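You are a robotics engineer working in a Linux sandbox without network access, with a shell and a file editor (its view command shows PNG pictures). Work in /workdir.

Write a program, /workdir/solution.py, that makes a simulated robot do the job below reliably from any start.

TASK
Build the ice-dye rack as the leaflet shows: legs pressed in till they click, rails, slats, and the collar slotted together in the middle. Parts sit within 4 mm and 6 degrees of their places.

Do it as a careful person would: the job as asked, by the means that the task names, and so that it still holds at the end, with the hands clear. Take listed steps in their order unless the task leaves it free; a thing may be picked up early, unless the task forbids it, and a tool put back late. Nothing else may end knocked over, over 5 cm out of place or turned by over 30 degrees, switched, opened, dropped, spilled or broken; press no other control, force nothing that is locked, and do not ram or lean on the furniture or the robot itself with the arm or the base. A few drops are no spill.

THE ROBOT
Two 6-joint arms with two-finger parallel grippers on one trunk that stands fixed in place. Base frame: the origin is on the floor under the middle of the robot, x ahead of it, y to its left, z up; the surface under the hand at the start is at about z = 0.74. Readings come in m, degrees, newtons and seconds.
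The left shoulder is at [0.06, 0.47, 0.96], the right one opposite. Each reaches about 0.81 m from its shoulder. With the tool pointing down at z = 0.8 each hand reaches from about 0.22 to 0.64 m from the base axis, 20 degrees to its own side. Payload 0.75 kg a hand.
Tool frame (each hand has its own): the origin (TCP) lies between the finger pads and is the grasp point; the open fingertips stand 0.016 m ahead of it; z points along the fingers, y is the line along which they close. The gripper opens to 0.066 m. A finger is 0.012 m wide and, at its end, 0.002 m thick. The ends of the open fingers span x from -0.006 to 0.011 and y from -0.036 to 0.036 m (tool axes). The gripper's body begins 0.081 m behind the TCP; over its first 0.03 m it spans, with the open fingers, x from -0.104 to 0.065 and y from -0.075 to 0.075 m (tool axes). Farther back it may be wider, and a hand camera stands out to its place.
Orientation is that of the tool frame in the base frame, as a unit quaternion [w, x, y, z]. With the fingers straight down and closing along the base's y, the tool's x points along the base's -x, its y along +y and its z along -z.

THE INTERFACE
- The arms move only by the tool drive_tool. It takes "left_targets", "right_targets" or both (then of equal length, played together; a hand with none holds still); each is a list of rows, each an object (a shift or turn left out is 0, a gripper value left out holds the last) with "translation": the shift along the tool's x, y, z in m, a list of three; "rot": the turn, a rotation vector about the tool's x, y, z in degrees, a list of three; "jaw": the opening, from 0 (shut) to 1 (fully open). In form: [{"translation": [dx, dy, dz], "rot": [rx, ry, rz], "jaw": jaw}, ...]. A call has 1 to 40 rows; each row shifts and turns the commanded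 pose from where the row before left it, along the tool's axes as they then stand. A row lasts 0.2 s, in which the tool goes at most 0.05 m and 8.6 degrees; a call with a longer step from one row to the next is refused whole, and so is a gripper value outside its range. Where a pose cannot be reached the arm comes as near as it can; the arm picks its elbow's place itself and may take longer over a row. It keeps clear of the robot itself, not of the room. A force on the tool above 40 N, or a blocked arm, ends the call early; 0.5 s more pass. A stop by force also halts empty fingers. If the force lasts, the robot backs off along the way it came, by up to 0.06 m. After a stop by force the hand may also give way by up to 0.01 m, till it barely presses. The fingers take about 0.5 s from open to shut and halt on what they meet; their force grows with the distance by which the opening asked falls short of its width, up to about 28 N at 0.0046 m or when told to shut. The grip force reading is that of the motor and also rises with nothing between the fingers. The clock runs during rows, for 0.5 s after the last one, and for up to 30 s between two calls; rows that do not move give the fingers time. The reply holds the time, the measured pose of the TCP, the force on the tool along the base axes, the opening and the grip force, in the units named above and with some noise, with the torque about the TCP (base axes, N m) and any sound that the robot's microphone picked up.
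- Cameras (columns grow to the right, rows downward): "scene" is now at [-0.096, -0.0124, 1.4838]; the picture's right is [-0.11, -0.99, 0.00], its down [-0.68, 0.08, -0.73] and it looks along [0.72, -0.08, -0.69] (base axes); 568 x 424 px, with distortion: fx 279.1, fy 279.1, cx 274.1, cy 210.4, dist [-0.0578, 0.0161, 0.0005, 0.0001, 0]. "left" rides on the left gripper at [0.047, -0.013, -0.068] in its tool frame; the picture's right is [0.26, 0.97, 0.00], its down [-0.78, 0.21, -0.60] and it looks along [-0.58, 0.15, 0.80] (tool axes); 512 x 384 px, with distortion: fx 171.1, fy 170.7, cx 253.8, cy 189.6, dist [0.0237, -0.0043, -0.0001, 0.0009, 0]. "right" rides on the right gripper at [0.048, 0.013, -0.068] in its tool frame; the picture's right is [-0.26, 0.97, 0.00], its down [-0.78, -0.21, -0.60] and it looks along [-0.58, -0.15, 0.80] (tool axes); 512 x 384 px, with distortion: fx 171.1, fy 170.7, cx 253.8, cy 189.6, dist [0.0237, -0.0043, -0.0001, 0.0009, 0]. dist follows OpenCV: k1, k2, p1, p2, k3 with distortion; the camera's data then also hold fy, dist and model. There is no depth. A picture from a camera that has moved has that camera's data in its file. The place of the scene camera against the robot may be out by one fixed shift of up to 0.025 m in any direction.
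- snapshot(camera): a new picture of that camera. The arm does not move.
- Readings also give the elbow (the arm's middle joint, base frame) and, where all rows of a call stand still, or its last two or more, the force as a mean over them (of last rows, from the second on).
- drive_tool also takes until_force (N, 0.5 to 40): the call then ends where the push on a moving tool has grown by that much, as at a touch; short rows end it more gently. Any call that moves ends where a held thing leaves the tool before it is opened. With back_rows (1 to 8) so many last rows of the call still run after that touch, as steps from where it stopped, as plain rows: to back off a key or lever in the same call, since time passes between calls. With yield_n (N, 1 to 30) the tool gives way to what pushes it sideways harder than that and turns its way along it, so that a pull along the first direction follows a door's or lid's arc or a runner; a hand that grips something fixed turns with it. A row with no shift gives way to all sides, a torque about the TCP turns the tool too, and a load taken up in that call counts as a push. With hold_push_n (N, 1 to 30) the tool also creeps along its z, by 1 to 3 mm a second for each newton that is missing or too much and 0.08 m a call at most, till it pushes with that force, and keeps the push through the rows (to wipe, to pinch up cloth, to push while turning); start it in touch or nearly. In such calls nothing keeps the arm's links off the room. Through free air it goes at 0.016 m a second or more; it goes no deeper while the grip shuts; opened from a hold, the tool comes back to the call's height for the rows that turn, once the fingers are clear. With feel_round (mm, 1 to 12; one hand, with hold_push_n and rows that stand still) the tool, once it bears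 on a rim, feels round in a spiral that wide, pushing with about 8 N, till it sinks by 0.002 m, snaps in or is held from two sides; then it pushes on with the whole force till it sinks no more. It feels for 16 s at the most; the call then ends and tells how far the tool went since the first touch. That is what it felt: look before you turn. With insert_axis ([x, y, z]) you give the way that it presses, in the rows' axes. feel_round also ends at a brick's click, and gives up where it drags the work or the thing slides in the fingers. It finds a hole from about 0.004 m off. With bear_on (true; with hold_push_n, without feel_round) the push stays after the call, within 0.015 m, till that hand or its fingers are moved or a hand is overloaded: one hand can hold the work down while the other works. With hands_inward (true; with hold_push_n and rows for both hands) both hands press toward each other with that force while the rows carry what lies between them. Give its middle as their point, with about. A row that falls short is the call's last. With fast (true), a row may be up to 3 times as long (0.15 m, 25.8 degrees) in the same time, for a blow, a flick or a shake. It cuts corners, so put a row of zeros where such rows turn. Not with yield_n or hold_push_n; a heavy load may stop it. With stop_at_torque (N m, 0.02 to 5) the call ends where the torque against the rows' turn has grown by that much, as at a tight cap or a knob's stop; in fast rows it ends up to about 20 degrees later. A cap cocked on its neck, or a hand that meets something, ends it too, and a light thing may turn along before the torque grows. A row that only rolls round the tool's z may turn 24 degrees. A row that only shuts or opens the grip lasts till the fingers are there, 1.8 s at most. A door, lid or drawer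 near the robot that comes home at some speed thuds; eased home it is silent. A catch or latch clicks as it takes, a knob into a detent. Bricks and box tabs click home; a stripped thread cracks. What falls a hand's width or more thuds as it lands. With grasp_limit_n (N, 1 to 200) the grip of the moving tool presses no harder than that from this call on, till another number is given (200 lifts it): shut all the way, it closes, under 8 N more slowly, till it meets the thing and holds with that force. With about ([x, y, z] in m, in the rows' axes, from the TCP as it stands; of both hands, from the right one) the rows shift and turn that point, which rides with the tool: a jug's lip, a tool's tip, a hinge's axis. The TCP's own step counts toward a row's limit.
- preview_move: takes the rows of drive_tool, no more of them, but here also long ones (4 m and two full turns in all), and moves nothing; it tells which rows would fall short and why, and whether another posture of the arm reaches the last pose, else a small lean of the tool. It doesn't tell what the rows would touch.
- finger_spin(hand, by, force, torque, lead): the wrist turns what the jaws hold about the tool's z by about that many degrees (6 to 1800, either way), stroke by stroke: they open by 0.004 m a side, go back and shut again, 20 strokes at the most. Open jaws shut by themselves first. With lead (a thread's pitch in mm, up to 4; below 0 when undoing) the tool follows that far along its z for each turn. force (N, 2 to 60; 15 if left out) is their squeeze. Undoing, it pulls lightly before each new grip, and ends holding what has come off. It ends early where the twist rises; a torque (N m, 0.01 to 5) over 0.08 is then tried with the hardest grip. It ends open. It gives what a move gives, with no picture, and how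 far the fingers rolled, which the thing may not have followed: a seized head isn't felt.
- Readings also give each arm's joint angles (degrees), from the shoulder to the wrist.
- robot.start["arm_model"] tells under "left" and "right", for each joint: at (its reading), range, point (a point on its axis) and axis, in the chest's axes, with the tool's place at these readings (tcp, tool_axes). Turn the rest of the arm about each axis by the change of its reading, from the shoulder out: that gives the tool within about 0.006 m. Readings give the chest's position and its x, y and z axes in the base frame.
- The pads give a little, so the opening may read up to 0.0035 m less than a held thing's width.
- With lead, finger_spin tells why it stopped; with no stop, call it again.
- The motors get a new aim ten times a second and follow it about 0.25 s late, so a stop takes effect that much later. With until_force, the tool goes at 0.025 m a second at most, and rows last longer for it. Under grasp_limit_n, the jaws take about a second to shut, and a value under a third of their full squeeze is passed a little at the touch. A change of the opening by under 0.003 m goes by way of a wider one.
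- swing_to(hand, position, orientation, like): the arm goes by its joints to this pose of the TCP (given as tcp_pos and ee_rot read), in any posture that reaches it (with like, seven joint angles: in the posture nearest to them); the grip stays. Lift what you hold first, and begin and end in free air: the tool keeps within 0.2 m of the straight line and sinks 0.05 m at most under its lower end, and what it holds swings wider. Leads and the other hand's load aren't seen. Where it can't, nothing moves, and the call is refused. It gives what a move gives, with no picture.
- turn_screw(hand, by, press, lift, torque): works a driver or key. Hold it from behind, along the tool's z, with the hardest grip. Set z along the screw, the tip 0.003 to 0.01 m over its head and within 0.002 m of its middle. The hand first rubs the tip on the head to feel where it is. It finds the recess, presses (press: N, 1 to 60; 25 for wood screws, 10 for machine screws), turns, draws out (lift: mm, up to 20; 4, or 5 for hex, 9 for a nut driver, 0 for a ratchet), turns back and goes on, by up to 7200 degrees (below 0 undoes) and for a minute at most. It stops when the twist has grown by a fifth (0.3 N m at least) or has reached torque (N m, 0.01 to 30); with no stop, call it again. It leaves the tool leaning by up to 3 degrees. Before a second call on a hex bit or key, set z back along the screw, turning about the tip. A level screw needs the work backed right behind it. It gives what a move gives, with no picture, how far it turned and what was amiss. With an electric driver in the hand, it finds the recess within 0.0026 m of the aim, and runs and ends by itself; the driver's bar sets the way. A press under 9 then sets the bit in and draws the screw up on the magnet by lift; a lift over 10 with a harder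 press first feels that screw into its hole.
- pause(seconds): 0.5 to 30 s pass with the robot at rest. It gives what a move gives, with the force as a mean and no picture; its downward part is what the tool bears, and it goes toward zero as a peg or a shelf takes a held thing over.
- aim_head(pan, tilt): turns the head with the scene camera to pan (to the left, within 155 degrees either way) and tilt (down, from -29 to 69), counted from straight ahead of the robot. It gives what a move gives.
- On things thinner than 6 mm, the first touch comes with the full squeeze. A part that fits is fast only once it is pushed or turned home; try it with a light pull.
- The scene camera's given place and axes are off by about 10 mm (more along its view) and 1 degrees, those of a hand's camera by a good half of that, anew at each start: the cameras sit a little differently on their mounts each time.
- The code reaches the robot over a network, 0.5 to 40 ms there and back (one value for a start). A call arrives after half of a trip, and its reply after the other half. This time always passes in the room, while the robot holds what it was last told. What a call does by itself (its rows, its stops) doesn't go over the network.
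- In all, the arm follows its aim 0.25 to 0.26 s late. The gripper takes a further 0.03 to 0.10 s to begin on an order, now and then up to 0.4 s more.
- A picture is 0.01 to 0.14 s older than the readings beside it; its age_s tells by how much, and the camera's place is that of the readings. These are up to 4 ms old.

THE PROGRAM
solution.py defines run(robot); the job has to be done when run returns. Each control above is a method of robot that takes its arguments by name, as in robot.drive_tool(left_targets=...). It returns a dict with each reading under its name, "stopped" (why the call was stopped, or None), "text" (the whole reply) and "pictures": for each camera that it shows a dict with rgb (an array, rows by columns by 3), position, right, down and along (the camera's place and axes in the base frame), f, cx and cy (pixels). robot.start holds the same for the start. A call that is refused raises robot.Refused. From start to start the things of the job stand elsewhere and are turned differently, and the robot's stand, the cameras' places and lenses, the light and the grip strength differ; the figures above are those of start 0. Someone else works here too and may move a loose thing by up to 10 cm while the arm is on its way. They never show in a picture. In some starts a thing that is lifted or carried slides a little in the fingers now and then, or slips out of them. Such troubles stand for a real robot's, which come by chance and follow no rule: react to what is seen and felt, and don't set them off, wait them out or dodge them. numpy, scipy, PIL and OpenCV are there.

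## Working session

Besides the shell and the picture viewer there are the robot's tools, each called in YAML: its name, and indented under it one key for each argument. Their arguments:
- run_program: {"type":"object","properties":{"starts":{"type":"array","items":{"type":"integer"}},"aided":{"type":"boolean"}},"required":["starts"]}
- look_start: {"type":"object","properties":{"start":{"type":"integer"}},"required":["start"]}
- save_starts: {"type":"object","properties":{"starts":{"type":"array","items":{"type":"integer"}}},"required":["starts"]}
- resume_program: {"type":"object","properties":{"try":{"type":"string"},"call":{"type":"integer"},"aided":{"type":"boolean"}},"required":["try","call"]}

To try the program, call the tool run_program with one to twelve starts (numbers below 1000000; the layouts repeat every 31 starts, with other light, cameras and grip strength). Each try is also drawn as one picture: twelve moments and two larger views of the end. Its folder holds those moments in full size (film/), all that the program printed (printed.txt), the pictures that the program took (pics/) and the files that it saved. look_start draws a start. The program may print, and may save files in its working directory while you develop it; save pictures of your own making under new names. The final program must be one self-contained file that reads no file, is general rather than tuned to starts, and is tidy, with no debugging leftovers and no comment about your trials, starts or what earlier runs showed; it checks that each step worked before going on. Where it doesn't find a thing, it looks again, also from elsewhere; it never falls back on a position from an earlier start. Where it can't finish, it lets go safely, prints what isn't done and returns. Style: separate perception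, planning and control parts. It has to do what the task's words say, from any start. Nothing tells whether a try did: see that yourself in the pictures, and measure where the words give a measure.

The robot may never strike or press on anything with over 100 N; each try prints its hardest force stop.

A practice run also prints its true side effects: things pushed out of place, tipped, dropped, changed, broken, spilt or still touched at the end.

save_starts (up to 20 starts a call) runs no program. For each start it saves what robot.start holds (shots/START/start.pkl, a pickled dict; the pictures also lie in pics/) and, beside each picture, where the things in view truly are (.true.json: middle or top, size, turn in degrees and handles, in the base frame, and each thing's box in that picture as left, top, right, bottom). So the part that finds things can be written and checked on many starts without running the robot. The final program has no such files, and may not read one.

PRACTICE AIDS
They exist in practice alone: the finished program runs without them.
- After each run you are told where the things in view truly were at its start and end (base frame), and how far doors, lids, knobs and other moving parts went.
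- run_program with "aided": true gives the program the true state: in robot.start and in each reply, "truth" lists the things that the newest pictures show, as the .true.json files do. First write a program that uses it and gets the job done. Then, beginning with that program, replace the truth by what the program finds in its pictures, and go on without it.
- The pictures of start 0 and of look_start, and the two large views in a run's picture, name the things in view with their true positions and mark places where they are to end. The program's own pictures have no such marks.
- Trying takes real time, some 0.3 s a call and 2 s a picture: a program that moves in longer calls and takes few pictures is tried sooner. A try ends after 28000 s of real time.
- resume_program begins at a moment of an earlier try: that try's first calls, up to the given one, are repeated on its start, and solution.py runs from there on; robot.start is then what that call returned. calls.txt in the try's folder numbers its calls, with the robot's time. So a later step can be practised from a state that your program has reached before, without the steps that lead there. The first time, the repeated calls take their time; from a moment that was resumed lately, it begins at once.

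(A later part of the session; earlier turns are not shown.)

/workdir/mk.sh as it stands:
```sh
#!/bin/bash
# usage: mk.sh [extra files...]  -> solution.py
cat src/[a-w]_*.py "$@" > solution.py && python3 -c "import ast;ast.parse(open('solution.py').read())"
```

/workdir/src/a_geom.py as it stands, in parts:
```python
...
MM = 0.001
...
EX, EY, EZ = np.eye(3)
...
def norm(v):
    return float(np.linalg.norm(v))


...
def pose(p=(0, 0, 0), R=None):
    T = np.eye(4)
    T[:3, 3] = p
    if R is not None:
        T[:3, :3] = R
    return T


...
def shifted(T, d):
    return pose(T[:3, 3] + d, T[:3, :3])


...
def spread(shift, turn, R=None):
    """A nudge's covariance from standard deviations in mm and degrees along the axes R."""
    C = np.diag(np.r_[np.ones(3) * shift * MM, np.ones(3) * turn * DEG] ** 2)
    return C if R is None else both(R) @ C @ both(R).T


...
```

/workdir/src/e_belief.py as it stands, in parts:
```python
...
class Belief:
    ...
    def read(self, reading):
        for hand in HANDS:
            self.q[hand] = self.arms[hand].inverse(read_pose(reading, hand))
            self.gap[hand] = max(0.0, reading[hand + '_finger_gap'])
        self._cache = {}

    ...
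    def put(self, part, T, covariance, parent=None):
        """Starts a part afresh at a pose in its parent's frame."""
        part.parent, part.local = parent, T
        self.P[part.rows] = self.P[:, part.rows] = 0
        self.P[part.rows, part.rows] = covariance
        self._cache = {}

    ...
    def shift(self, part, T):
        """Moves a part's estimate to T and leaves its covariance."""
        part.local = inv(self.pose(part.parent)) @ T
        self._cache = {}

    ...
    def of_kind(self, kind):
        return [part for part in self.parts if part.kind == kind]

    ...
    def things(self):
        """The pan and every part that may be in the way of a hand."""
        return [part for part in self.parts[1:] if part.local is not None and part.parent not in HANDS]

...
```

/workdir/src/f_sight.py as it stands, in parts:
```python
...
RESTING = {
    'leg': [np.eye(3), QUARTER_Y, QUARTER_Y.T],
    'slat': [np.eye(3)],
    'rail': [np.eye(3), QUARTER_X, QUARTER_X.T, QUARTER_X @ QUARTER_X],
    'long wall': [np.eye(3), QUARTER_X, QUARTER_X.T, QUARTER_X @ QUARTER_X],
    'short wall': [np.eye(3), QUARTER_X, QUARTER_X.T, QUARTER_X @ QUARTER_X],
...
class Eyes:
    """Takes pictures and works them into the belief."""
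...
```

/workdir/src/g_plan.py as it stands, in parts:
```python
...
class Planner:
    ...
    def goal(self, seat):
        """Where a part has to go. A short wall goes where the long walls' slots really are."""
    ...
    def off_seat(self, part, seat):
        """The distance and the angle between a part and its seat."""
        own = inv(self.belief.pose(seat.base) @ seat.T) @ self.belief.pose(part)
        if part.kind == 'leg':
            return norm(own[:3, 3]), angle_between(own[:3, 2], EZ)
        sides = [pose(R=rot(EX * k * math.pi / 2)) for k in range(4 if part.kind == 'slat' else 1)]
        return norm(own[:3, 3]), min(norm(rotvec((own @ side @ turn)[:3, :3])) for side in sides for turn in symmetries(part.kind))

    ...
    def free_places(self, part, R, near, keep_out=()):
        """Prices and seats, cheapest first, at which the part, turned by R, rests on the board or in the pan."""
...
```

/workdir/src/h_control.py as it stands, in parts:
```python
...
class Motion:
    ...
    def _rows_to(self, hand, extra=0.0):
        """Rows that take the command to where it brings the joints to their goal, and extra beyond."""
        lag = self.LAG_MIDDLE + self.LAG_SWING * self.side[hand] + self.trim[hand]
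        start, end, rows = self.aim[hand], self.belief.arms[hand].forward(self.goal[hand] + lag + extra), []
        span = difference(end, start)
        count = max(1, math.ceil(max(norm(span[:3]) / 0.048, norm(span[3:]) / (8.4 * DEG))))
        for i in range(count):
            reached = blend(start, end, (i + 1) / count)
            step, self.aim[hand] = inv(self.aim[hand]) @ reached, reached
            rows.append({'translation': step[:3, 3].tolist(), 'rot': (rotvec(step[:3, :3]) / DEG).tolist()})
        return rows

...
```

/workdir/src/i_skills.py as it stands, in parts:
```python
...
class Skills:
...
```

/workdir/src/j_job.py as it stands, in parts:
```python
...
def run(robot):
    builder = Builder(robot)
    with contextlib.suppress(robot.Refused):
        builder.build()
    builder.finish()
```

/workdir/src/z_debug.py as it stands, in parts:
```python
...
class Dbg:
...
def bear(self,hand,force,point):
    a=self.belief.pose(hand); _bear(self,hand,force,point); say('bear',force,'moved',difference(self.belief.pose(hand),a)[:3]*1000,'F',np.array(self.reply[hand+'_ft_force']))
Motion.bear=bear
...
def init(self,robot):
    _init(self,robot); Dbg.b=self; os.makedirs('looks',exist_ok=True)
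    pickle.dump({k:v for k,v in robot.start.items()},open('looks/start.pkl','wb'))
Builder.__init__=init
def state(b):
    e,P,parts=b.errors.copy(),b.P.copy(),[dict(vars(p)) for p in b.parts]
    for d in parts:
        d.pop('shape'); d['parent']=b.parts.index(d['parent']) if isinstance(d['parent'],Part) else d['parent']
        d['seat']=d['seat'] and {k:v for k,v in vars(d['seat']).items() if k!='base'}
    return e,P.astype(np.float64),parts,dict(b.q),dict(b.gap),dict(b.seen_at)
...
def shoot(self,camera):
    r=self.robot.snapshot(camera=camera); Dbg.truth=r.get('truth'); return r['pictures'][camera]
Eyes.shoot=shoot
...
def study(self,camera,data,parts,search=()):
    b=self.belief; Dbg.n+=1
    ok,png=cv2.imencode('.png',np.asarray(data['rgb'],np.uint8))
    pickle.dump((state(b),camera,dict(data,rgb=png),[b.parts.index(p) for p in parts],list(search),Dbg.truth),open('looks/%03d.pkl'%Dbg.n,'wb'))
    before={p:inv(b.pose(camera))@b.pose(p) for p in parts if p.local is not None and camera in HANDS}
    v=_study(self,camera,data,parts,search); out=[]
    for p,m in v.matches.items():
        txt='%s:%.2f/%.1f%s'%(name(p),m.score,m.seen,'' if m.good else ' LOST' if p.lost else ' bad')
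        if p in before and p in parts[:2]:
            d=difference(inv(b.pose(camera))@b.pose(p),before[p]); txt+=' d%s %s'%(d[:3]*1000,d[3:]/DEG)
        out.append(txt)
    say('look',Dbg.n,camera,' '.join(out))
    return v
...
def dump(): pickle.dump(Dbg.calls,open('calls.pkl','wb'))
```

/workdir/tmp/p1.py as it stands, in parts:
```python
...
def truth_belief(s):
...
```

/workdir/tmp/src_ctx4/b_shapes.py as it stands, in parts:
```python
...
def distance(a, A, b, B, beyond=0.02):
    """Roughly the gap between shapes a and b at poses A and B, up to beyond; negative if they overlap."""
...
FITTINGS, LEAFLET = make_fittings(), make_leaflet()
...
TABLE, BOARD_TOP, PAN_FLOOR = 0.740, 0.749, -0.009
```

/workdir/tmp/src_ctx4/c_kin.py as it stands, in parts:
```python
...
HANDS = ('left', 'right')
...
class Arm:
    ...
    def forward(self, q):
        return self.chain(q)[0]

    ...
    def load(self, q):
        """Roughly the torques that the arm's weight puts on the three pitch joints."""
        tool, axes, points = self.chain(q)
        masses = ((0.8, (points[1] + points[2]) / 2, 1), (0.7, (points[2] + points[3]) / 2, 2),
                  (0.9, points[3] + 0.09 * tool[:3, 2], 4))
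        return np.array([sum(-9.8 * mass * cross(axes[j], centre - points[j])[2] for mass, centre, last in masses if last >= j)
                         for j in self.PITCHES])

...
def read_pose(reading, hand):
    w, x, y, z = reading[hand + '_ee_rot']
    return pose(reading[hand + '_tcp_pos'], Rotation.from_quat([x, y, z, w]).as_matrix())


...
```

run_program:
  starts: [10,14,9,12]

```text
start 10: the program crashed; ended at 1 s after 1 calls; force stops 0; side effects: none; picture: runs/014_start10/film.png
truly, at the start (base frame, m): drip pan middle [0.439, -0.035, 0.761], turned 2.0 degrees; notched rail middle [0.367, 0.29, 0.76], turned -90.0 degrees; notched rail middle [0.328, 0.226, 0.76], turned 88.0 degrees; rack slat middle [0.488, 0.446, 0.753], turned 90.0 degrees; rack slat middle [0.574, 0.249, 0.761], turned -98.0 degrees; rack slat middle [0.557, 0.295, 0.761], turned -90.0 degrees; rack slat middle [0.484, 0.131, 0.755], turned 97.0 degrees; rack slat middle [0.419, 0.258, 0.755], turned -164.0 degrees; long collar wall middle [0.398, -0.182, 0.769], turned 176.0 degrees; short collar wall middle [0.472, -0.286, 0.769], turned -179.0 degrees; long collar wall middle [0.476, -0.439, 0.76], turned -171.0 degrees; short collar wall middle [0.565, -0.323, 0.769], turned 5.0 degrees; rack leg middle [0.651, 0.091, 0.781], turned -54.0 degrees; rack leg middle [0.348, -0.321, 0.781], turned 125.0 degrees; rack leg middle [0.557, -0.197, 0.781], turned -69.0 degrees; rack leg middle [0.611, -0.043, 0.781], turned 117.0 degrees
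truly, at the end (base frame, m): drip pan middle [0.439, -0.035, 0.761], turned 2.0 degrees; notched rail middle [0.367, 0.29, 0.76], turned -90.0 degrees; notched rail middle [0.328, 0.226, 0.76], turned 88.0 degrees; rack slat middle [0.488, 0.446, 0.753], turned 90.0 degrees; rack slat middle [0.574, 0.249, 0.761], turned -98.0 degrees; rack slat middle [0.557, 0.295, 0.761], turned -90.0 degrees; rack slat middle [0.484, 0.131, 0.755], turned 97.0 degrees; rack slat middle [0.419, 0.258, 0.755], turned -164.0 degrees; long collar wall middle [0.398, -0.182, 0.769], turned 176.0 degrees; short collar wall middle [0.472, -0.286, 0.769], turned -179.0 degrees; long collar wall middle [0.476, -0.439, 0.76], turned -171.0 degrees; short collar wall middle [0.565, -0.323, 0.769], turned 5.0 degrees; rack leg middle [0.651, 0.091, 0.781], turned -54.0 degrees; rack leg middle [0.348, -0.321, 0.781], turned 125.0 degrees; rack leg middle [0.557, -0.197, 0.781], turned -69.0 degrees; rack leg middle [0.611, -0.043, 0.781], turned 117.0 degrees
Traceback (most recent call last):
  File "solution.py", line 2409, in run
    builder.build()
    ~~~~~~~~~~~~~^^
  File "solution.py", line 2195, in build
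    if not self.next_move():
           ~~~~~~~~~~~~~~^^
  File "solution.py", line 2207, in next_move
    self.survey()
    ~~~~~~~~~~~^^
  File "solution.py", line 2439, in wrapper
    try: r=orig(self,*a,**k)
           ~~~~^^^^^^^^^^^^^
  File "solution.py", line 2231, in survey
    self.skills.park(*HANDS)
    ~~~~~~~~~~~~~~~~^^^^^^^^
  File "solution.py", line 1982, in park
    self.travel(hand, T, rest=0)
    ~~~~~~~~~~~^^^^^^^^^^^^^^^^^
  File "solution.py", line 1976, in travel
    self.motion.follow({hand: self.planner.route(hand, self.motion.joints(hand, T))}, opening, rest)
                              ~~~~~~~~~~~~~~~~~~^^^^^^^^^^^^^^^^^^^^^^^^^^^^^^^^^^^
  File "solution.py", line 1824, in route
    gap = min(min(self.gap_to_things(shape, tool @ T, [], 0.03), distance(shape, tool @ T, *other, 0.03))
  File "solution.py", line 1824, in <genexpr>
    gap = min(min(self.gap_to_things(shape, tool @ T, [], 0.03), distance(shape, tool @ T, *other, 0.03))
                  ~~~~~~~~~~~~~~~~~~^^^^^^^^^^^^^^^^^^^^^^^^^^^
  File "solution.py", line 1577, in gap_to_things
    board = belief.pose(belief.board)
  File "solution.py", line 806, in pose
    return self.locate(thing)[0]
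           ~~~~~~~~~~~^^^^^^^
  File "solution.py", line 815, in locate
    T, J = self._child(thing.parent, thing.local, thing.rows)
           ~~~~~~~~~~~^^^^^^^^^^^^^^^^^^^^^^^^^^^^^^^^^^^^^^^
  File "solution.py", line 821, in _child
    T = base @ local
        ~~~~~^~~~~~~
ValueError: matmul: Input operand 1 does not have enough dimensions (has 0, gufunc core with signature (n?,k),(k,m?)->(n?,m?) requires 1)

start 14: the program crashed; ended at 1 s after 1 calls; force stops 0; side effects: none; picture: runs/014_start14/film.png
truly, at the start (base frame, m): drip pan middle [0.408, -0.061, 0.761], turned 167.0 degrees; notched rail middle [0.303, 0.337, 0.76], turned -105.0 degrees; notched rail middle [0.372, 0.24, 0.76], turned -90.0 degrees; rack slat middle [0.507, 0.335, 0.761], turned -90.0 degrees; rack slat middle [0.521, 0.288, 0.761], turned -82.0 degrees; rack slat middle [0.507, 0.245, 0.761], turned -90.0 degrees; rack slat middle [0.507, 0.2, 0.761], turned -90.0 degrees; rack slat middle [0.49, 0.144, 0.758], turned 109.0 degrees; long collar wall middle [0.434, -0.468, 0.767], turned 126.0 degrees; short collar wall middle [0.429, -0.33, 0.769], turned 0.0 degrees; long collar wall middle [0.482, -0.365, 0.769], turned 0.0 degrees; short collar wall middle [0.596, -0.19, 0.769], turned -84.0 degrees; rack leg middle [0.538, -0.426, 0.781], turned 121.0 degrees; rack leg middle [0.3, -0.247, 0.781], turned -5.0 degrees; rack leg middle [0.582, -0.329, 0.781], turned -134.0 degrees; rack leg middle [0.387, -0.258, 0.781], turned -81.0 degrees
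truly, at the end (base frame, m): drip pan middle [0.408, -0.061, 0.761], turned 167.0 degrees; notched rail middle [0.303, 0.337, 0.76], turned -105.0 degrees; notched rail middle [0.372, 0.24, 0.76], turned -90.0 degrees; rack slat middle [0.507, 0.335, 0.761], turned -90.0 degrees; rack slat middle [0.521, 0.288, 0.761], turned -82.0 degrees; rack slat middle [0.507, 0.245, 0.761], turned -90.0 degrees; rack slat middle [0.507, 0.2, 0.761], turned -90.0 degrees; rack slat middle [0.49, 0.144, 0.758], turned 109.0 degrees; long collar wall middle [0.434, -0.468, 0.767], turned 126.0 degrees; short collar wall middle [0.429, -0.33, 0.769], turned 0.0 degrees; long collar wall middle [0.482, -0.365, 0.769], turned 0.0 degrees; short collar wall middle [0.596, -0.19, 0.769], turned -84.0 degrees; rack leg middle [0.538, -0.426, 0.781], turned 121.0 degrees; rack leg middle [0.3, -0.247, 0.781], turned -5.0 degrees; rack leg middle [0.582, -0.329, 0.781], turned -134.0 degrees; rack leg middle [0.387, -0.258, 0.781], turned -81.0 degrees
Traceback (most recent call last):
  File "solution.py", line 2409, in run
    builder.build()
    ~~~~~~~~~~~~~^^
  File "solution.py", line 2195, in build
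    if not self.next_move():
           ~~~~~~~~~~~~~~^^
  File "solution.py", line 2207, in next_move
    self.survey()
    ~~~~~~~~~~~^^
  File "solution.py", line 2439, in wrapper
    try: r=orig(self,*a,**k)
           ~~~~^^^^^^^^^^^^^
  File "solution.py", line 2231, in survey
    self.skills.park(*HANDS)
    ~~~~~~~~~~~~~~~~^^^^^^^^
  File "solution.py", line 1982, in park
    self.travel(hand, T, rest=0)
    ~~~~~~~~~~~^^^^^^^^^^^^^^^^^
  File "solution.py", line 1976, in travel
    self.motion.follow({hand: self.planner.route(hand, self.motion.joints(hand, T))}, opening, rest)
                              ~~~~~~~~~~~~~~~~~~^^^^^^^^^^^^^^^^^^^^^^^^^^^^^^^^^^^
  File "solution.py", line 1824, in route
    gap = min(min(self.gap_to_things(shape, tool @ T, [], 0.03), distance(shape, tool @ T, *other, 0.03))
  File "solution.py", line 1824, in <genexpr>
    gap = min(min(self.gap_to_things(shape, tool @ T, [], 0.03), distance(shape, tool @ T, *other, 0.03))
                  ~~~~~~~~~~~~~~~~~~^^^^^^^^^^^^^^^^^^^^^^^^^^^
  File "solution.py", line 1577, in gap_to_things
    board = belief.pose(belief.board)
  File "solution.py", line 806, in pose
    return self.locate(thing)[0]
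           ~~~~~~~~~~~^^^^^^^
  File "solution.py", line 815, in locate
    T, J = self._child(thing.parent, thing.local, thing.rows)
           ~~~~~~~~~~~^^^^^^^^^^^^^^^^^^^^^^^^^^^^^^^^^^^^^^^
  File "solution.py", line 821, in _child
    T = base @ local
        ~~~~~^~~~~~~
ValueError: matmul: Input operand 1 does not have enough dimensions (has 0, gufunc core with signature (n?,k),(k,m?)->(n?,m?) requires 1)

start 9: the program crashed; ended at 1 s after 1 calls; force stops 0; side effects: none; picture: runs/014_start9/film.png
truly, at the start (base frame, m): drip pan middle [0.477, -0.135, 0.761], turned -90.0 degrees; notched rail middle [0.328, 0.04, 0.76], turned 93.0 degrees; notched rail middle [0.372, 0.14, 0.76], turned -90.0 degrees; rack slat middle [0.507, 0.235, 0.761], turned -90.0 degrees; rack slat middle [0.507, 0.19, 0.761], turned -90.0 degrees; rack slat middle [0.507, 0.145, 0.761], turned -90.0 degrees; rack slat middle [0.507, 0.1, 0.761], turned -90.0 degrees; rack slat middle [0.507, 0.055, 0.761], turned -90.0 degrees; long collar wall middle [0.315, -0.407, 0.769], turned -104.0 degrees; short collar wall middle [0.517, -0.44, 0.769], turned -180.0 degrees; long collar wall middle [0.392, -0.41, 0.769], turned -90.0 degrees; short collar wall middle [0.474, -0.536, 0.769], turned 118.0 degrees; rack leg middle [0.617, -0.233, 0.781], turned 8.0 degrees; rack leg middle [0.328, -0.127, 0.781], turned -133.0 degrees; rack leg middle [0.604, -0.281, 0.781], turned 9.0 degrees; rack leg middle [0.298, -0.213, 0.781], turned 113.0 degrees
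truly, at the end (base frame, m): drip pan middle [0.477, -0.135, 0.761], turned -90.0 degrees; notched rail middle [0.328, 0.04, 0.76], turned 93.0 degrees; notched rail middle [0.372, 0.14, 0.76], turned -90.0 degrees; rack slat middle [0.507, 0.235, 0.761], turned -90.0 degrees; rack slat middle [0.507, 0.19, 0.761], turned -90.0 degrees; rack slat middle [0.507, 0.145, 0.761], turned -90.0 degrees; rack slat middle [0.507, 0.1, 0.761], turned -90.0 degrees; rack slat middle [0.507, 0.055, 0.761], turned -90.0 degrees; long collar wall middle [0.315, -0.407, 0.769], turned -104.0 degrees; short collar wall middle [0.517, -0.44, 0.769], turned -180.0 degrees; long collar wall middle [0.392, -0.41, 0.769], turned -90.0 degrees; short collar wall middle [0.474, -0.536, 0.769], turned 118.0 degrees; rack leg middle [0.617, -0.233, 0.781], turned 8.0 degrees; rack leg middle [0.328, -0.127, 0.781], turned -133.0 degrees; rack leg middle [0.604, -0.281, 0.781], turned 9.0 degrees; rack leg middle [0.298, -0.213, 0.781], turned 113.0 degrees
Traceback (most recent call last):
  File "solution.py", line 2409, in run
    builder.build()
    ~~~~~~~~~~~~~^^
  File "solution.py", line 2195, in build
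    if not self.next_move():
           ~~~~~~~~~~~~~~^^
  File "solution.py", line 2207, in next_move
    self.survey()
    ~~~~~~~~~~~^^
  File "solution.py", line 2439, in wrapper
    try: r=orig(self,*a,**k)
           ~~~~^^^^^^^^^^^^^
  File "solution.py", line 2231, in survey
    self.skills.park(*HANDS)
    ~~~~~~~~~~~~~~~~^^^^^^^^
  File "solution.py", line 1982, in park
    self.travel(hand, T, rest=0)
    ~~~~~~~~~~~^^^^^^^^^^^^^^^^^
  File "solution.py", line 1976, in travel
    self.motion.follow({hand: self.planner.route(hand, self.motion.joints(hand, T))}, opening, rest)
                              ~~~~~~~~~~~~~~~~~~^^^^^^^^^^^^^^^^^^^^^^^^^^^^^^^^^^^
  File "solution.py", line 1824, in route
    gap = min(min(self.gap_to_things(shape, tool @ T, [], 0.03), distance(shape, tool @ T, *other, 0.03))
  File "solution.py", line 1824, in <genexpr>
    gap = min(min(self.gap_to_things(shape, tool @ T, [], 0.03), distance(shape, tool @ T, *other, 0.03))
                  ~~~~~~~~~~~~~~~~~~^^^^^^^^^^^^^^^^^^^^^^^^^^^
  File "solution.py", line 1577, in gap_to_things
    board = belief.pose(belief.board)
  File "solution.py", line 806, in pose
    return self.locate(thing)[0]
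           ~~~~~~~~~~~^^^^^^^
  File "solution.py", line 815, in locate
    T, J = self._child(thing.parent, thing.local, thing.rows)
           ~~~~~~~~~~~^^^^^^^^^^^^^^^^^^^^^^^^^^^^^^^^^^^^^^^
  File "solution.py", line 821, in _child
    T = base @ local
        ~~~~~^~~~~~~
ValueError: matmul: Input operand 1 does not have enough dimensions (has 0, gufunc core with signature (n?,k),(k,m?)->(n?,m?) requires 1)

start 12: the program crashed; ended at 1 s after 1 calls; force stops 0; side effects: none; picture: runs/014_start12/film.png
truly, at the start (base frame, m): drip pan middle [0.527, -0.035, 0.761], turned -90.0 degrees; notched rail middle [0.367, 0.24, 0.76], turned -90.0 degrees; notched rail middle [0.425, 0.387, 0.759], turned 89.0 degrees; rack slat middle [0.557, 0.335, 0.761], turned -90.0 degrees; rack slat middle [0.557, 0.29, 0.761], turned -90.0 degrees; rack slat middle [0.557, 0.245, 0.761], turned -90.0 degrees; rack slat middle [0.557, 0.2, 0.761], turned -90.0 degrees; rack slat middle [0.557, 0.155, 0.761], turned -90.0 degrees; long collar wall middle [0.347, -0.363, 0.769], turned -98.0 degrees; short collar wall middle [0.383, -0.106, 0.769], turned 72.0 degrees; long collar wall middle [0.447, -0.28, 0.769], turned 99.0 degrees; short collar wall middle [0.466, -0.492, 0.76], turned 20.0 degrees; rack leg middle [0.567, -0.208, 0.781], turned 90.0 degrees; rack leg middle [0.498, -0.273, 0.781], turned 101.0 degrees; rack leg middle [0.643, -0.281, 0.781], turned -55.0 degrees; rack leg middle [0.666, -0.19, 0.781], turned 77.0 degrees
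truly, at the end (base frame, m): drip pan middle [0.527, -0.035, 0.761], turned -90.0 degrees; notched rail middle [0.367, 0.24, 0.76], turned -90.0 degrees; notched rail middle [0.425, 0.387, 0.759], turned 89.0 degrees; rack slat middle [0.557, 0.335, 0.761], turned -90.0 degrees; rack slat middle [0.557, 0.29, 0.761], turned -90.0 degrees; rack slat middle [0.557, 0.245, 0.761], turned -90.0 degrees; rack slat middle [0.557, 0.2, 0.761], turned -90.0 degrees; rack slat middle [0.557, 0.155, 0.761], turned -90.0 degrees; long collar wall middle [0.347, -0.363, 0.769], turned -98.0 degrees; short collar wall middle [0.383, -0.106, 0.769], turned 72.0 degrees; long collar wall middle [0.447, -0.28, 0.769], turned 99.0 degrees; short collar wall middle [0.466, -0.492, 0.76], turned 20.0 degrees; rack leg middle [0.567, -0.208, 0.781], turned 90.0 degrees; rack leg middle [0.498, -0.273, 0.781], turned 101.0 degrees; rack leg middle [0.643, -0.281, 0.781], turned -55.0 degrees; rack leg middle [0.666, -0.19, 0.781], turned 77.0 degrees
Traceback (most recent call last):
  File "solution.py", line 2409, in run
    builder.build()
    ~~~~~~~~~~~~~^^
  File "solution.py", line 2195, in build
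    if not self.next_move():
           ~~~~~~~~~~~~~~^^
  File "solution.py", line 2207, in next_move
    self.survey()
    ~~~~~~~~~~~^^
  File "solution.py", line 2439, in wrapper
    try: r=orig(self,*a,**k)
           ~~~~^^^^^^^^^^^^^
  File "solution.py", line 2231, in survey
    self.skills.park(*HANDS)
    ~~~~~~~~~~~~~~~~^^^^^^^^
  File "solution.py", line 1982, in park
    self.travel(hand, T, rest=0)
    ~~~~~~~~~~~^^^^^^^^^^^^^^^^^
  File "solution.py", line 1976, in travel
    self.motion.follow({hand: self.planner.route(hand, self.motion.joints(hand, T))}, opening, rest)
                              ~~~~~~~~~~~~~~~~~~^^^^^^^^^^^^^^^^^^^^^^^^^^^^^^^^^^^
  File "solution.py", line 1824, in route
    gap = min(min(self.gap_to_things(shape, tool @ T, [], 0.03), distance(shape, tool @ T, *other, 0.03))
  File "solution.py", line 1824, in <genexpr>
    gap = min(min(self.gap_to_things(shape, tool @ T, [], 0.03), distance(shape, tool @ T, *other, 0.03))
                  ~~~~~~~~~~~~~~~~~~^^^^^^^^^^^^^^^^^^^^^^^^^^^
  File "solution.py", line 1577, in gap_to_things
    board = belief.pose(belief.board)
  File "solution.py", line 806, in pose
    return self.locate(thing)[0]
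           ~~~~~~~~~~~^^^^^^^
  File "solution.py", line 815, in locate
    T, J = self._child(thing.parent, thing.local, thing.rows)
           ~~~~~~~~~~~^^^^^^^^^^^^^^^^^^^^^^^^^^^^^^^^^^^^^^^
  File "solution.py", line 821, in _child
    T = base @ local
        ~~~~~^~~~~~~
ValueError: matmul: Input operand 1 does not have enough dimensions (has 0, gufunc core with signature (n?,k),(k,m?)->(n?,m?) requires 1)
```

```bash
cd /workdir; python3 - <<'E'
p='src/g_plan.py'; s=open(p).read()
s=s.replace('''        board = belief.pose(belief.board)
        gap = min(beyond, lowest - TABLE + 6 * MM, distance(shape, T, LEAFLET, board, beyond + 0.01) - 0.01)
        bodies = [(belief.board.shape, board, 6 * MM), (FITTINGS, board, 3 * MM)]
        bodies += [(part.shape, belief.pose(part), 0) for part in belief.things() if part not in without]
        for other, placed, grace in bodies:
            if lowest - (other.corners @ placed[2, :3]).max() - placed[2, 3] < beyond:
                gap = min(gap, distance(shape, T, other, placed, beyond) + grace)
''','''        gap = min(beyond, lowest - TABLE + 6 * MM)
        bodies = [(part.shape, belief.pose(part), 0) for part in belief.things() if part not in without]
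        if not belief.board.lost:
            board = belief.pose(belief.board)
            bodies += [(belief.board.shape, board, 6 * MM), (FITTINGS, board, 3 * MM), (LEAFLET, board, -10 * MM)]
        for other, placed, grace in bodies:
            if lowest - (other.corners @ placed[2, :3]).max() - placed[2, 3] < beyond:
                gap = min(gap, distance(shape, T, other, placed, beyond - min(grace, 0)) + grace)
''')
open(p,'w').write(s)
E
cat > tmp/mock.py <<'E'
# kinematic mock of the robot: exercises the job logic only.  usage: mock.py TROUBLE LAYOUT...
import sys; _argv=sys.argv; sys.argv=['x']
exec(open('/workdir/tmp/p1.py').read())
os.makedirs('/workdir/tmp/mockrun',exist_ok=True); os.chdir('/workdir/tmp/mockrun')
TROUBLE=float(_argv[1])
class Refused(Exception): pass
class FakeMatch: good=True; seen=1.0; score=0.9
class FakeView:
    def __init__(s,parts): s.matches={p:FakeMatch() for p in parts if p.local is not None and not p.lost}
class Robot:
    Refused=Refused
    def __init__(s,layout):
        s.start=pickle.load(open(f'/workdir/shots/{layout}/start.pkl','rb')); s.truth=truth_belief(layout); s.t=0; s.gap={h:0.066 for h in HANDS}
        s.rng=np.random.default_rng(layout); s.hidden=[]; s.first=True; s.snapped=set()
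    def aim_head(s,**k): pass
    def snapshot(s,camera): return {'pictures':{camera:{'rgb':np.zeros((4,4,3))}}}
    def drive_tool(s,**k):
        B=Dbg.b; b=B.belief; r={'stopped':None,'text':''}; s.t+=0.5+0.2*max(map(len,k.values())); r['t']=s.t
        for key,rows in k.items():
            assert 1<=len(rows)<=40
            h=key.split('_')[0]
            for row in rows:
                assert norm(row.get('translation',0))<=0.05 and norm(row.get('rot',0))<=8.6
                if 'jaw' in row:
                    assert 0<=row['jaw']<=1
                    s.gap[h]=row['jaw']*0.066
                    if row['jaw']==0 and s.rng.random()>TROUBLE: s.gap[h]=(s.way.grasp.width-1.5)*MM
        held=b.held()
        if held and s.rng.random()<TROUBLE/10:
            s.gap[held.parent]=0; r['stopped']='slip'
            pl=next(B.planner.free_places(held,RESTING[held.kind][s.rng.integers(len(RESTING[held.kind]))],b.pose(held)[:2,3]))[1]
            s.hidden.append((held.kind,pl.T))
        elif s.rng.random()<TROUBLE/50: r['stopped']='force'
        for h in HANDS:
            T=b.arms[h].forward(B.motion.goal[h]); x,y,z,w=Rotation.from_matrix(T[:3,:3]).as_quat()
            r[h+'_tcp_pos']=T[:3,3]; r[h+'_ee_rot']=[w,x,y,z]; r[h+'_finger_gap']=s.gap[h]; r[h+'_ft_force']=[0,0,0]
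        if held and held.kind=='leg' and any(B.planner.off_seat(held,x)[0]<0.003 for x in B.seats[:4]): r['heard']='snap'
        return r
def fake_study(self,camera,data,parts,search=()):
    b,R=self.belief,self.robot
    if R.first:
        R.first=False
        for p,t in zip(b.parts,R.truth.parts):
            if t.local is not None: b.put(p,t.local,spread(1,0.3)); p.lost=False; p.sightings=3
    for kind,T in list(R.hidden):
        if kind in search and R.rng.random()<0.6:
            p=next(p for p in b.of_kind(kind) if p.lost); b.put(p,T,spread(1,0.3)); p.lost=False; p.seat=None; R.hidden=[x for x in R.hidden if x[1] is not T]
    for p in parts[:2]:
        if p.parent is b.pan and p.kind!='leg' and R.rng.random()<TROUBLE: b.shift(p,shifted(b.pose(p),EX*0.005))
    return FakeView(parts)
Eyes.study=fake_study
_take=Skills.take
def take(self,part,way): self.motion.robot.way=way; return _take(self,part,way)
Skills.take=take
exec(compile(open('/workdir/src/z_debug.py').read().replace("pickle.dump((state(b)","0 and pickle.dump((state(b)").replace("pickle.dump({k:v","0 and pickle.dump({k:v"),'z_debug','exec'))
for layout in map(int,_argv[2:]):
    Dbg.f=open(f'debug{layout}.txt','w',buffering=1); t=time.time(); R=Robot(layout); print(layout,end=' ',flush=True); run(R); print('   sim %.0f s, cpu %.0f s'%(R.t,time.time()-t),flush=True)
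E
(timeout 250 python3 tmp/mock.py 0 10 14 9 12 0 & timeout 250 python3 tmp/mock.py 0.08 8 13 7 4; wait) 2>&1 | tail -40
```

```text
10 8 The rack is built.
   sim 427 s, cpu 3 s
14 The rack is built.
   sim 549 s, cpu 5 s
13 The rack is built.
   sim 422 s, cpu 3 s
9 The rack is built.
   sim 481 s, cpu 4 s
12 The rack is built.
   sim 843 s, cpu 6 s
7 The rack is built.
   sim 469 s, cpu 3 s
0 The rack is built.
   sim 514 s, cpu 5 s
4 Not done: 1 x short wall
   sim 455 s, cpu 3 s
Not done: 1 x slat, 2 x long wall, 2 x short wall
   sim 469 s, cpu 8 s
```

```bash
cd /workdir; grep -v -e steer -e look -e grip tmp/mockrun/debug4.txt | tail -60 | cut -c1-200
```

```text
 398.2   19     STOPPED slip
 398.2   19     DESCENDED h -2.0 []
 398.2   19    < lower = False
 398.2   19  < move = True
 398.2   19  > search
 404.6   19  < search = True
 404.6   19  > review 4
 413.3   19  > move plan c0.4 sl11 l[site [-18.   0.  12.] lean 0 open 34 c0.0] -> l[site [-18.   0.  12.] lean 0 open 23 c0.3] seat(slat -36 0)
 416.2   19   > take sl11 l[site [-18.   0.  12.] lean 0 open 34 c0.0]
 421.9   19   < take = True
 423.4   19   > deliver sl11 seat(slat -36 0)
 423.4   19    > lower sl11 l[site [-18.   0.  14.] lean 0 open 23 c0.3] seat(slat -36 0) [-0.  0. -0. -0.  0.  0.]
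 430.9   19     DESCENDED h -2.0 []
 430.9   19    < lower = True
 430.9   19    > release sl11 l[site [-18.   0.  14.] lean 0 open 23 c0.3] seat(slat -36 0)
 434.5   19    < release = <__main__.FakeView object at 0x7f830750e530>
 434.5   19    ACCEPT? sl11 [ 0. -0. -2.] 2.0 mm 0.0 deg
 434.5   19  < move = True
 434.5   20  > move plan cinf None None -> None None
 434.5   20  < move = False
 434.5   20  > rethink
 434.5   20   > inspect sl14
 434.5   20   > search
 434.5   20   < search = True
 434.5   20  < rethink = True
 434.5   20  > review 4
 442.6   20  < pan_place (seat(slat -72 0) seat(long wall 0 -46) seat(long wall 0 46) seat(short wall -66 0) seat(short wall 66 0)) = [431.6  16.9 760.9]
 442.6   21  > move plan cinf None None -> None None
 442.6   21  < move = False
 442.6   21  > rethink
 442.6   21   > inspect sl14
 442.6   21   > search
 442.6   21   < search = True
 442.6   21  < rethink = True
 442.6   21  > review 4
 454.2   22  < pan_place (seat(slat -72 0) seat(long wall 0 -46) seat(long wall 0 46) seat(short wall -66 0) seat(short wall 66 0)) = [431.6  16.9 760.9]
 454.2   23  > move plan cinf None None -> None None
 454.2   23  < move = False
 454.2   23  > rethink
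 454.2   23   > inspect sl14
 454.2   23   > search
 454.2   23   < search = True
 454.2   23  < rethink = True
 454.2   23  > review 4
 465.8   23  < pan_place (seat(slat -72 0) seat(long wall 0 -46) seat(long wall 0 46) seat(short wall -66 0) seat(short wall 66 0)) = [431.6  16.9 760.9]
 465.8   24  > move plan cinf None None -> None None
 465.8   24  < move = False
 465.8   24  > rethink
 465.8   24  < rethink = False
 465.8   24  > finish
 468.7   24  END ra2 seat(rail 0 -68) [ 0.  0. -0.]
 468.7   24  END ra3 seat(rail 0 68) [ 0. -0.  0.]
 468.7   24  END sl10 seat(slat 72 0) [ 0.  -0.2 -0. ]
 468.7   24  END sl11 seat(slat -36 0) [ 0.  0. -0.]
 468.7   24  END sl12 seat(slat 36 0) [-0.  0. -0.]
 468.7   24  END sl13 seat(slat 0 0) [ 0. -0. -0.]
 468.7   24  END le17 seat(leg 105 -68) [-0.  0. -0.]
 468.7   24  END le18 seat(leg -105 68) [-0. -0.  0.]
 468.7   24  END le19 seat(leg 105 68) [-0. -0.  0.]
 468.7   24  END le20 seat(leg -105 -68) [0. 0. 0.]
```

```bash
cd /workdir; sed -i 's/if isinstance(x,(View,Match)): return ..$/if hasattr(x,"matches"): return ""/' src/z_debug.py; ./mk.sh src/z_debug.py
```

```text
(no output)
```

run_program:
  starts: [10,14,9,12]

```text
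start 10: the program ran to its end; ended at 227 s after 163 calls; force stops 0; side effects: none; picture: runs/015_start10/film.png
truly, at the start (base frame, m): drip pan middle [0.439, -0.035, 0.761], turned 2.0 degrees; notched rail middle [0.367, 0.29, 0.76], turned -90.0 degrees; notched rail middle [0.328, 0.226, 0.76], turned 88.0 degrees; rack slat middle [0.488, 0.446, 0.753], turned 90.0 degrees; rack slat middle [0.574, 0.249, 0.761], turned -98.0 degrees; rack slat middle [0.557, 0.295, 0.761], turned -90.0 degrees; rack slat middle [0.484, 0.131, 0.755], turned 97.0 degrees; rack slat middle [0.419, 0.258, 0.755], turned -164.0 degrees; long collar wall middle [0.398, -0.182, 0.769], turned 176.0 degrees; short collar wall middle [0.472, -0.286, 0.769], turned -179.0 degrees; long collar wall middle [0.476, -0.439, 0.76], turned -171.0 degrees; short collar wall middle [0.565, -0.323, 0.769], turned 5.0 degrees; rack leg middle [0.651, 0.091, 0.781], turned -54.0 degrees; rack leg middle [0.348, -0.321, 0.781], turned 125.0 degrees; rack leg middle [0.557, -0.197, 0.781], turned -69.0 degrees; rack leg middle [0.611, -0.043, 0.781], turned 117.0 degrees
truly, at the end (base frame, m): drip pan middle [0.438, -0.036, 0.761], turned 2.0 degrees; notched rail middle [0.367, 0.29, 0.76], turned -90.0 degrees; notched rail middle [0.328, 0.226, 0.76], turned 88.0 degrees; rack slat middle [0.488, 0.446, 0.753], turned 90.0 degrees; rack slat middle [0.574, 0.249, 0.761], turned -98.0 degrees; rack slat middle [0.557, 0.295, 0.761], turned -90.0 degrees; rack slat middle [0.484, 0.131, 0.755], turned 97.0 degrees; rack slat middle [0.419, 0.258, 0.755], turned -164.0 degrees; long collar wall middle [0.398, -0.182, 0.769], turned 176.0 degrees; short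 collar wall middle [0.472, -0.286, 0.769], turned -179.0 degrees; long collar wall middle [0.476, -0.439, 0.76], turned -171.0 degrees; short collar wall middle [0.565, -0.323, 0.769], turned 5.0 degrees; rack leg middle [0.336, -0.108, 0.791], turned -142.0 degrees; rack leg middle [0.348, -0.321, 0.781], turned 125.0 degrees; rack leg middle [0.331, 0.028, 0.791], turned -38.0 degrees; rack leg middle [0.541, 0.037, 0.791], turned 118.0 degrees
Not done: 1 x leg, 2 x rail, 5 x slat, 2 x long wall, 2 x short wall

start 14: the program ran to its end; ended at 716 s after 674 calls; force stops 0; side effects: none; picture: runs/015_start14/film.png
truly, at the start (base frame, m): drip pan middle [0.408, -0.061, 0.761], turned 167.0 degrees; notched rail middle [0.303, 0.337, 0.76], turned -105.0 degrees; notched rail middle [0.372, 0.24, 0.76], turned -90.0 degrees; rack slat middle [0.507, 0.335, 0.761], turned -90.0 degrees; rack slat middle [0.521, 0.288, 0.761], turned -82.0 degrees; rack slat middle [0.507, 0.245, 0.761], turned -90.0 degrees; rack slat middle [0.507, 0.2, 0.761], turned -90.0 degrees; rack slat middle [0.49, 0.144, 0.758], turned 109.0 degrees; long collar wall middle [0.434, -0.468, 0.767], turned 126.0 degrees; short collar wall middle [0.429, -0.33, 0.769], turned 0.0 degrees; long collar wall middle [0.482, -0.365, 0.769], turned 0.0 degrees; short collar wall middle [0.596, -0.19, 0.769], turned -84.0 degrees; rack leg middle [0.538, -0.426, 0.781], turned 121.0 degrees; rack leg middle [0.3, -0.247, 0.781], turned -5.0 degrees; rack leg middle [0.582, -0.329, 0.781], turned -134.0 degrees; rack leg middle [0.387, -0.258, 0.781], turned -81.0 degrees
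truly, at the end (base frame, m): drip pan middle [0.407, -0.064, 0.761], turned 167.0 degrees; notched rail middle [0.392, -0.131, 0.821], turned 167.0 degrees; notched rail middle [0.422, 0.001, 0.821], turned -13.0 degrees; rack slat middle [0.477, -0.079, 0.83], turned -13.0 degrees; rack slat middle [0.413, -0.038, 0.809], turned 168.0 degrees; rack slat middle [0.443, -0.071, 0.83], turned 167.0 degrees; rack slat middle [0.337, -0.049, 0.83], turned 167.0 degrees; rack slat middle [0.372, -0.057, 0.83], turned -13.0 degrees; long collar wall middle [0.434, -0.468, 0.767], turned 127.0 degrees; short collar wall middle [0.429, -0.33, 0.769], turned 0.0 degrees; long collar wall middle [0.482, -0.365, 0.769], turned 0.0 degrees; short collar wall middle [0.596, -0.19, 0.769], turned -84.0 degrees; rack leg middle [0.525, -0.021, 0.791], turned 115.0 degrees; rack leg middle [0.495, -0.154, 0.791], turned -19.0 degrees; rack leg middle [0.32, 0.025, 0.791], turned -105.0 degrees; rack leg middle [0.29, -0.107, 0.791], turned -43.0 degrees
Not done: 1 x slat, 2 x long wall, 2 x short wall

start 9: the program ran to its end; ended at 1941 s after 2025 calls; force stops 0; side effects: none; picture: runs/015_start9/film.png
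truly, at the start (base frame, m): drip pan middle [0.477, -0.135, 0.761], turned -90.0 degrees; notched rail middle [0.328, 0.04, 0.76], turned 93.0 degrees; notched rail middle [0.372, 0.14, 0.76], turned -90.0 degrees; rack slat middle [0.507, 0.235, 0.761], turned -90.0 degrees; rack slat middle [0.507, 0.19, 0.761], turned -90.0 degrees; rack slat middle [0.507, 0.145, 0.761], turned -90.0 degrees; rack slat middle [0.507, 0.1, 0.761], turned -90.0 degrees; rack slat middle [0.507, 0.055, 0.761], turned -90.0 degrees; long collar wall middle [0.315, -0.407, 0.769], turned -104.0 degrees; short collar wall middle [0.517, -0.44, 0.769], turned -180.0 degrees; long collar wall middle [0.392, -0.41, 0.769], turned -90.0 degrees; short collar wall middle [0.474, -0.536, 0.769], turned 118.0 degrees; rack leg middle [0.617, -0.233, 0.781], turned 8.0 degrees; rack leg middle [0.328, -0.127, 0.781], turned -133.0 degrees; rack leg middle [0.604, -0.281, 0.781], turned 9.0 degrees; rack leg middle [0.298, -0.213, 0.781], turned 113.0 degrees
truly, at the end (base frame, m): drip pan middle [0.478, -0.136, 0.761], turned -90.0 degrees; notched rail middle [0.546, -0.135, 0.821], turned 90.0 degrees; notched rail middle [0.41, -0.136, 0.821], turned -90.0 degrees; rack slat middle [0.478, -0.063, 0.83], turned -90.0 degrees; rack slat middle [0.479, -0.099, 0.83], turned 90.0 degrees; rack slat middle [0.479, -0.171, 0.83], turned 90.0 degrees; rack slat middle [0.479, -0.207, 0.83], turned 91.0 degrees; rack slat middle [0.48, -0.135, 0.83], turned 90.0 degrees; long collar wall middle [0.4, -0.378, 0.769], turned -59.0 degrees; short collar wall middle [0.326, 0.064, 0.769], turned -135.0 degrees; long collar wall middle [0.425, -0.139, 0.856], turned -88.0 degrees; short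 collar wall middle [0.328, -0.203, 0.769], turned -90.0 degrees; rack leg middle [0.41, -0.241, 0.791], turned 67.0 degrees; rack leg middle [0.409, -0.031, 0.791], turned -103.0 degrees; rack leg middle [0.545, -0.03, 0.791], turned 69.0 degrees; rack leg middle [0.546, -0.24, 0.791], turned 98.0 degrees
Not done: 2 x slat, 2 x long wall, 2 x short wall

start 12: the program ran to its end; ended at 2069 s after 1986 calls; force stops 0; side effects: none; picture: runs/015_start12/film.png
truly, at the start (base frame, m): drip pan middle [0.527, -0.035, 0.761], turned -90.0 degrees; notched rail middle [0.367, 0.24, 0.76], turned -90.0 degrees; notched rail middle [0.425, 0.387, 0.759], turned 89.0 degrees; rack slat middle [0.557, 0.335, 0.761], turned -90.0 degrees; rack slat middle [0.557, 0.29, 0.761], turned -90.0 degrees; rack slat middle [0.557, 0.245, 0.761], turned -90.0 degrees; rack slat middle [0.557, 0.2, 0.761], turned -90.0 degrees; rack slat middle [0.557, 0.155, 0.761], turned -90.0 degrees; long collar wall middle [0.347, -0.363, 0.769], turned -98.0 degrees; short collar wall middle [0.383, -0.106, 0.769], turned 72.0 degrees; long collar wall middle [0.447, -0.28, 0.769], turned 99.0 degrees; short collar wall middle [0.466, -0.492, 0.76], turned 20.0 degrees; rack leg middle [0.567, -0.208, 0.781], turned 90.0 degrees; rack leg middle [0.498, -0.273, 0.781], turned 101.0 degrees; rack leg middle [0.643, -0.281, 0.781], turned -55.0 degrees; rack leg middle [0.666, -0.19, 0.781], turned 77.0 degrees
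truly, at the end (base frame, m): drip pan middle [0.432, -0.038, 0.761], turned -91.0 degrees; notched rail middle [0.365, -0.038, 0.821], turned 89.0 degrees; notched rail middle [0.501, -0.039, 0.821], turned -91.0 degrees; rack slat middle [0.429, -0.003, 0.83], turned -91.0 degrees; rack slat middle [0.427, 0.033, 0.83], turned -91.0 degrees; rack slat middle [0.402, -0.292, 0.755], turned -104.0 degrees; rack slat middle [0.421, -0.35, 0.755], turned 76.0 degrees; rack slat middle [0.432, -0.038, 0.83], turned -90.0 degrees; long collar wall middle [0.34, 0.21, 0.769], turned -89.0 degrees; short collar wall middle [0.419, 0.197, 0.769], turned -119.0 degrees; long collar wall middle [0.596, -0.086, 0.769], turned 75.0 degrees; short collar wall middle [0.403, -0.222, 0.769], turned 0.0 degrees; rack leg middle [0.365, 0.068, 0.791], turned 118.0 degrees; rack leg middle [0.363, -0.142, 0.791], turned 129.0 degrees; rack leg middle [0.501, 0.067, 0.791], turned 46.0 degrees; rack leg middle [0.499, -0.143, 0.791], turned 51.0 degrees
Not done: 4 x slat, 2 x long wall, 2 x short wall
```

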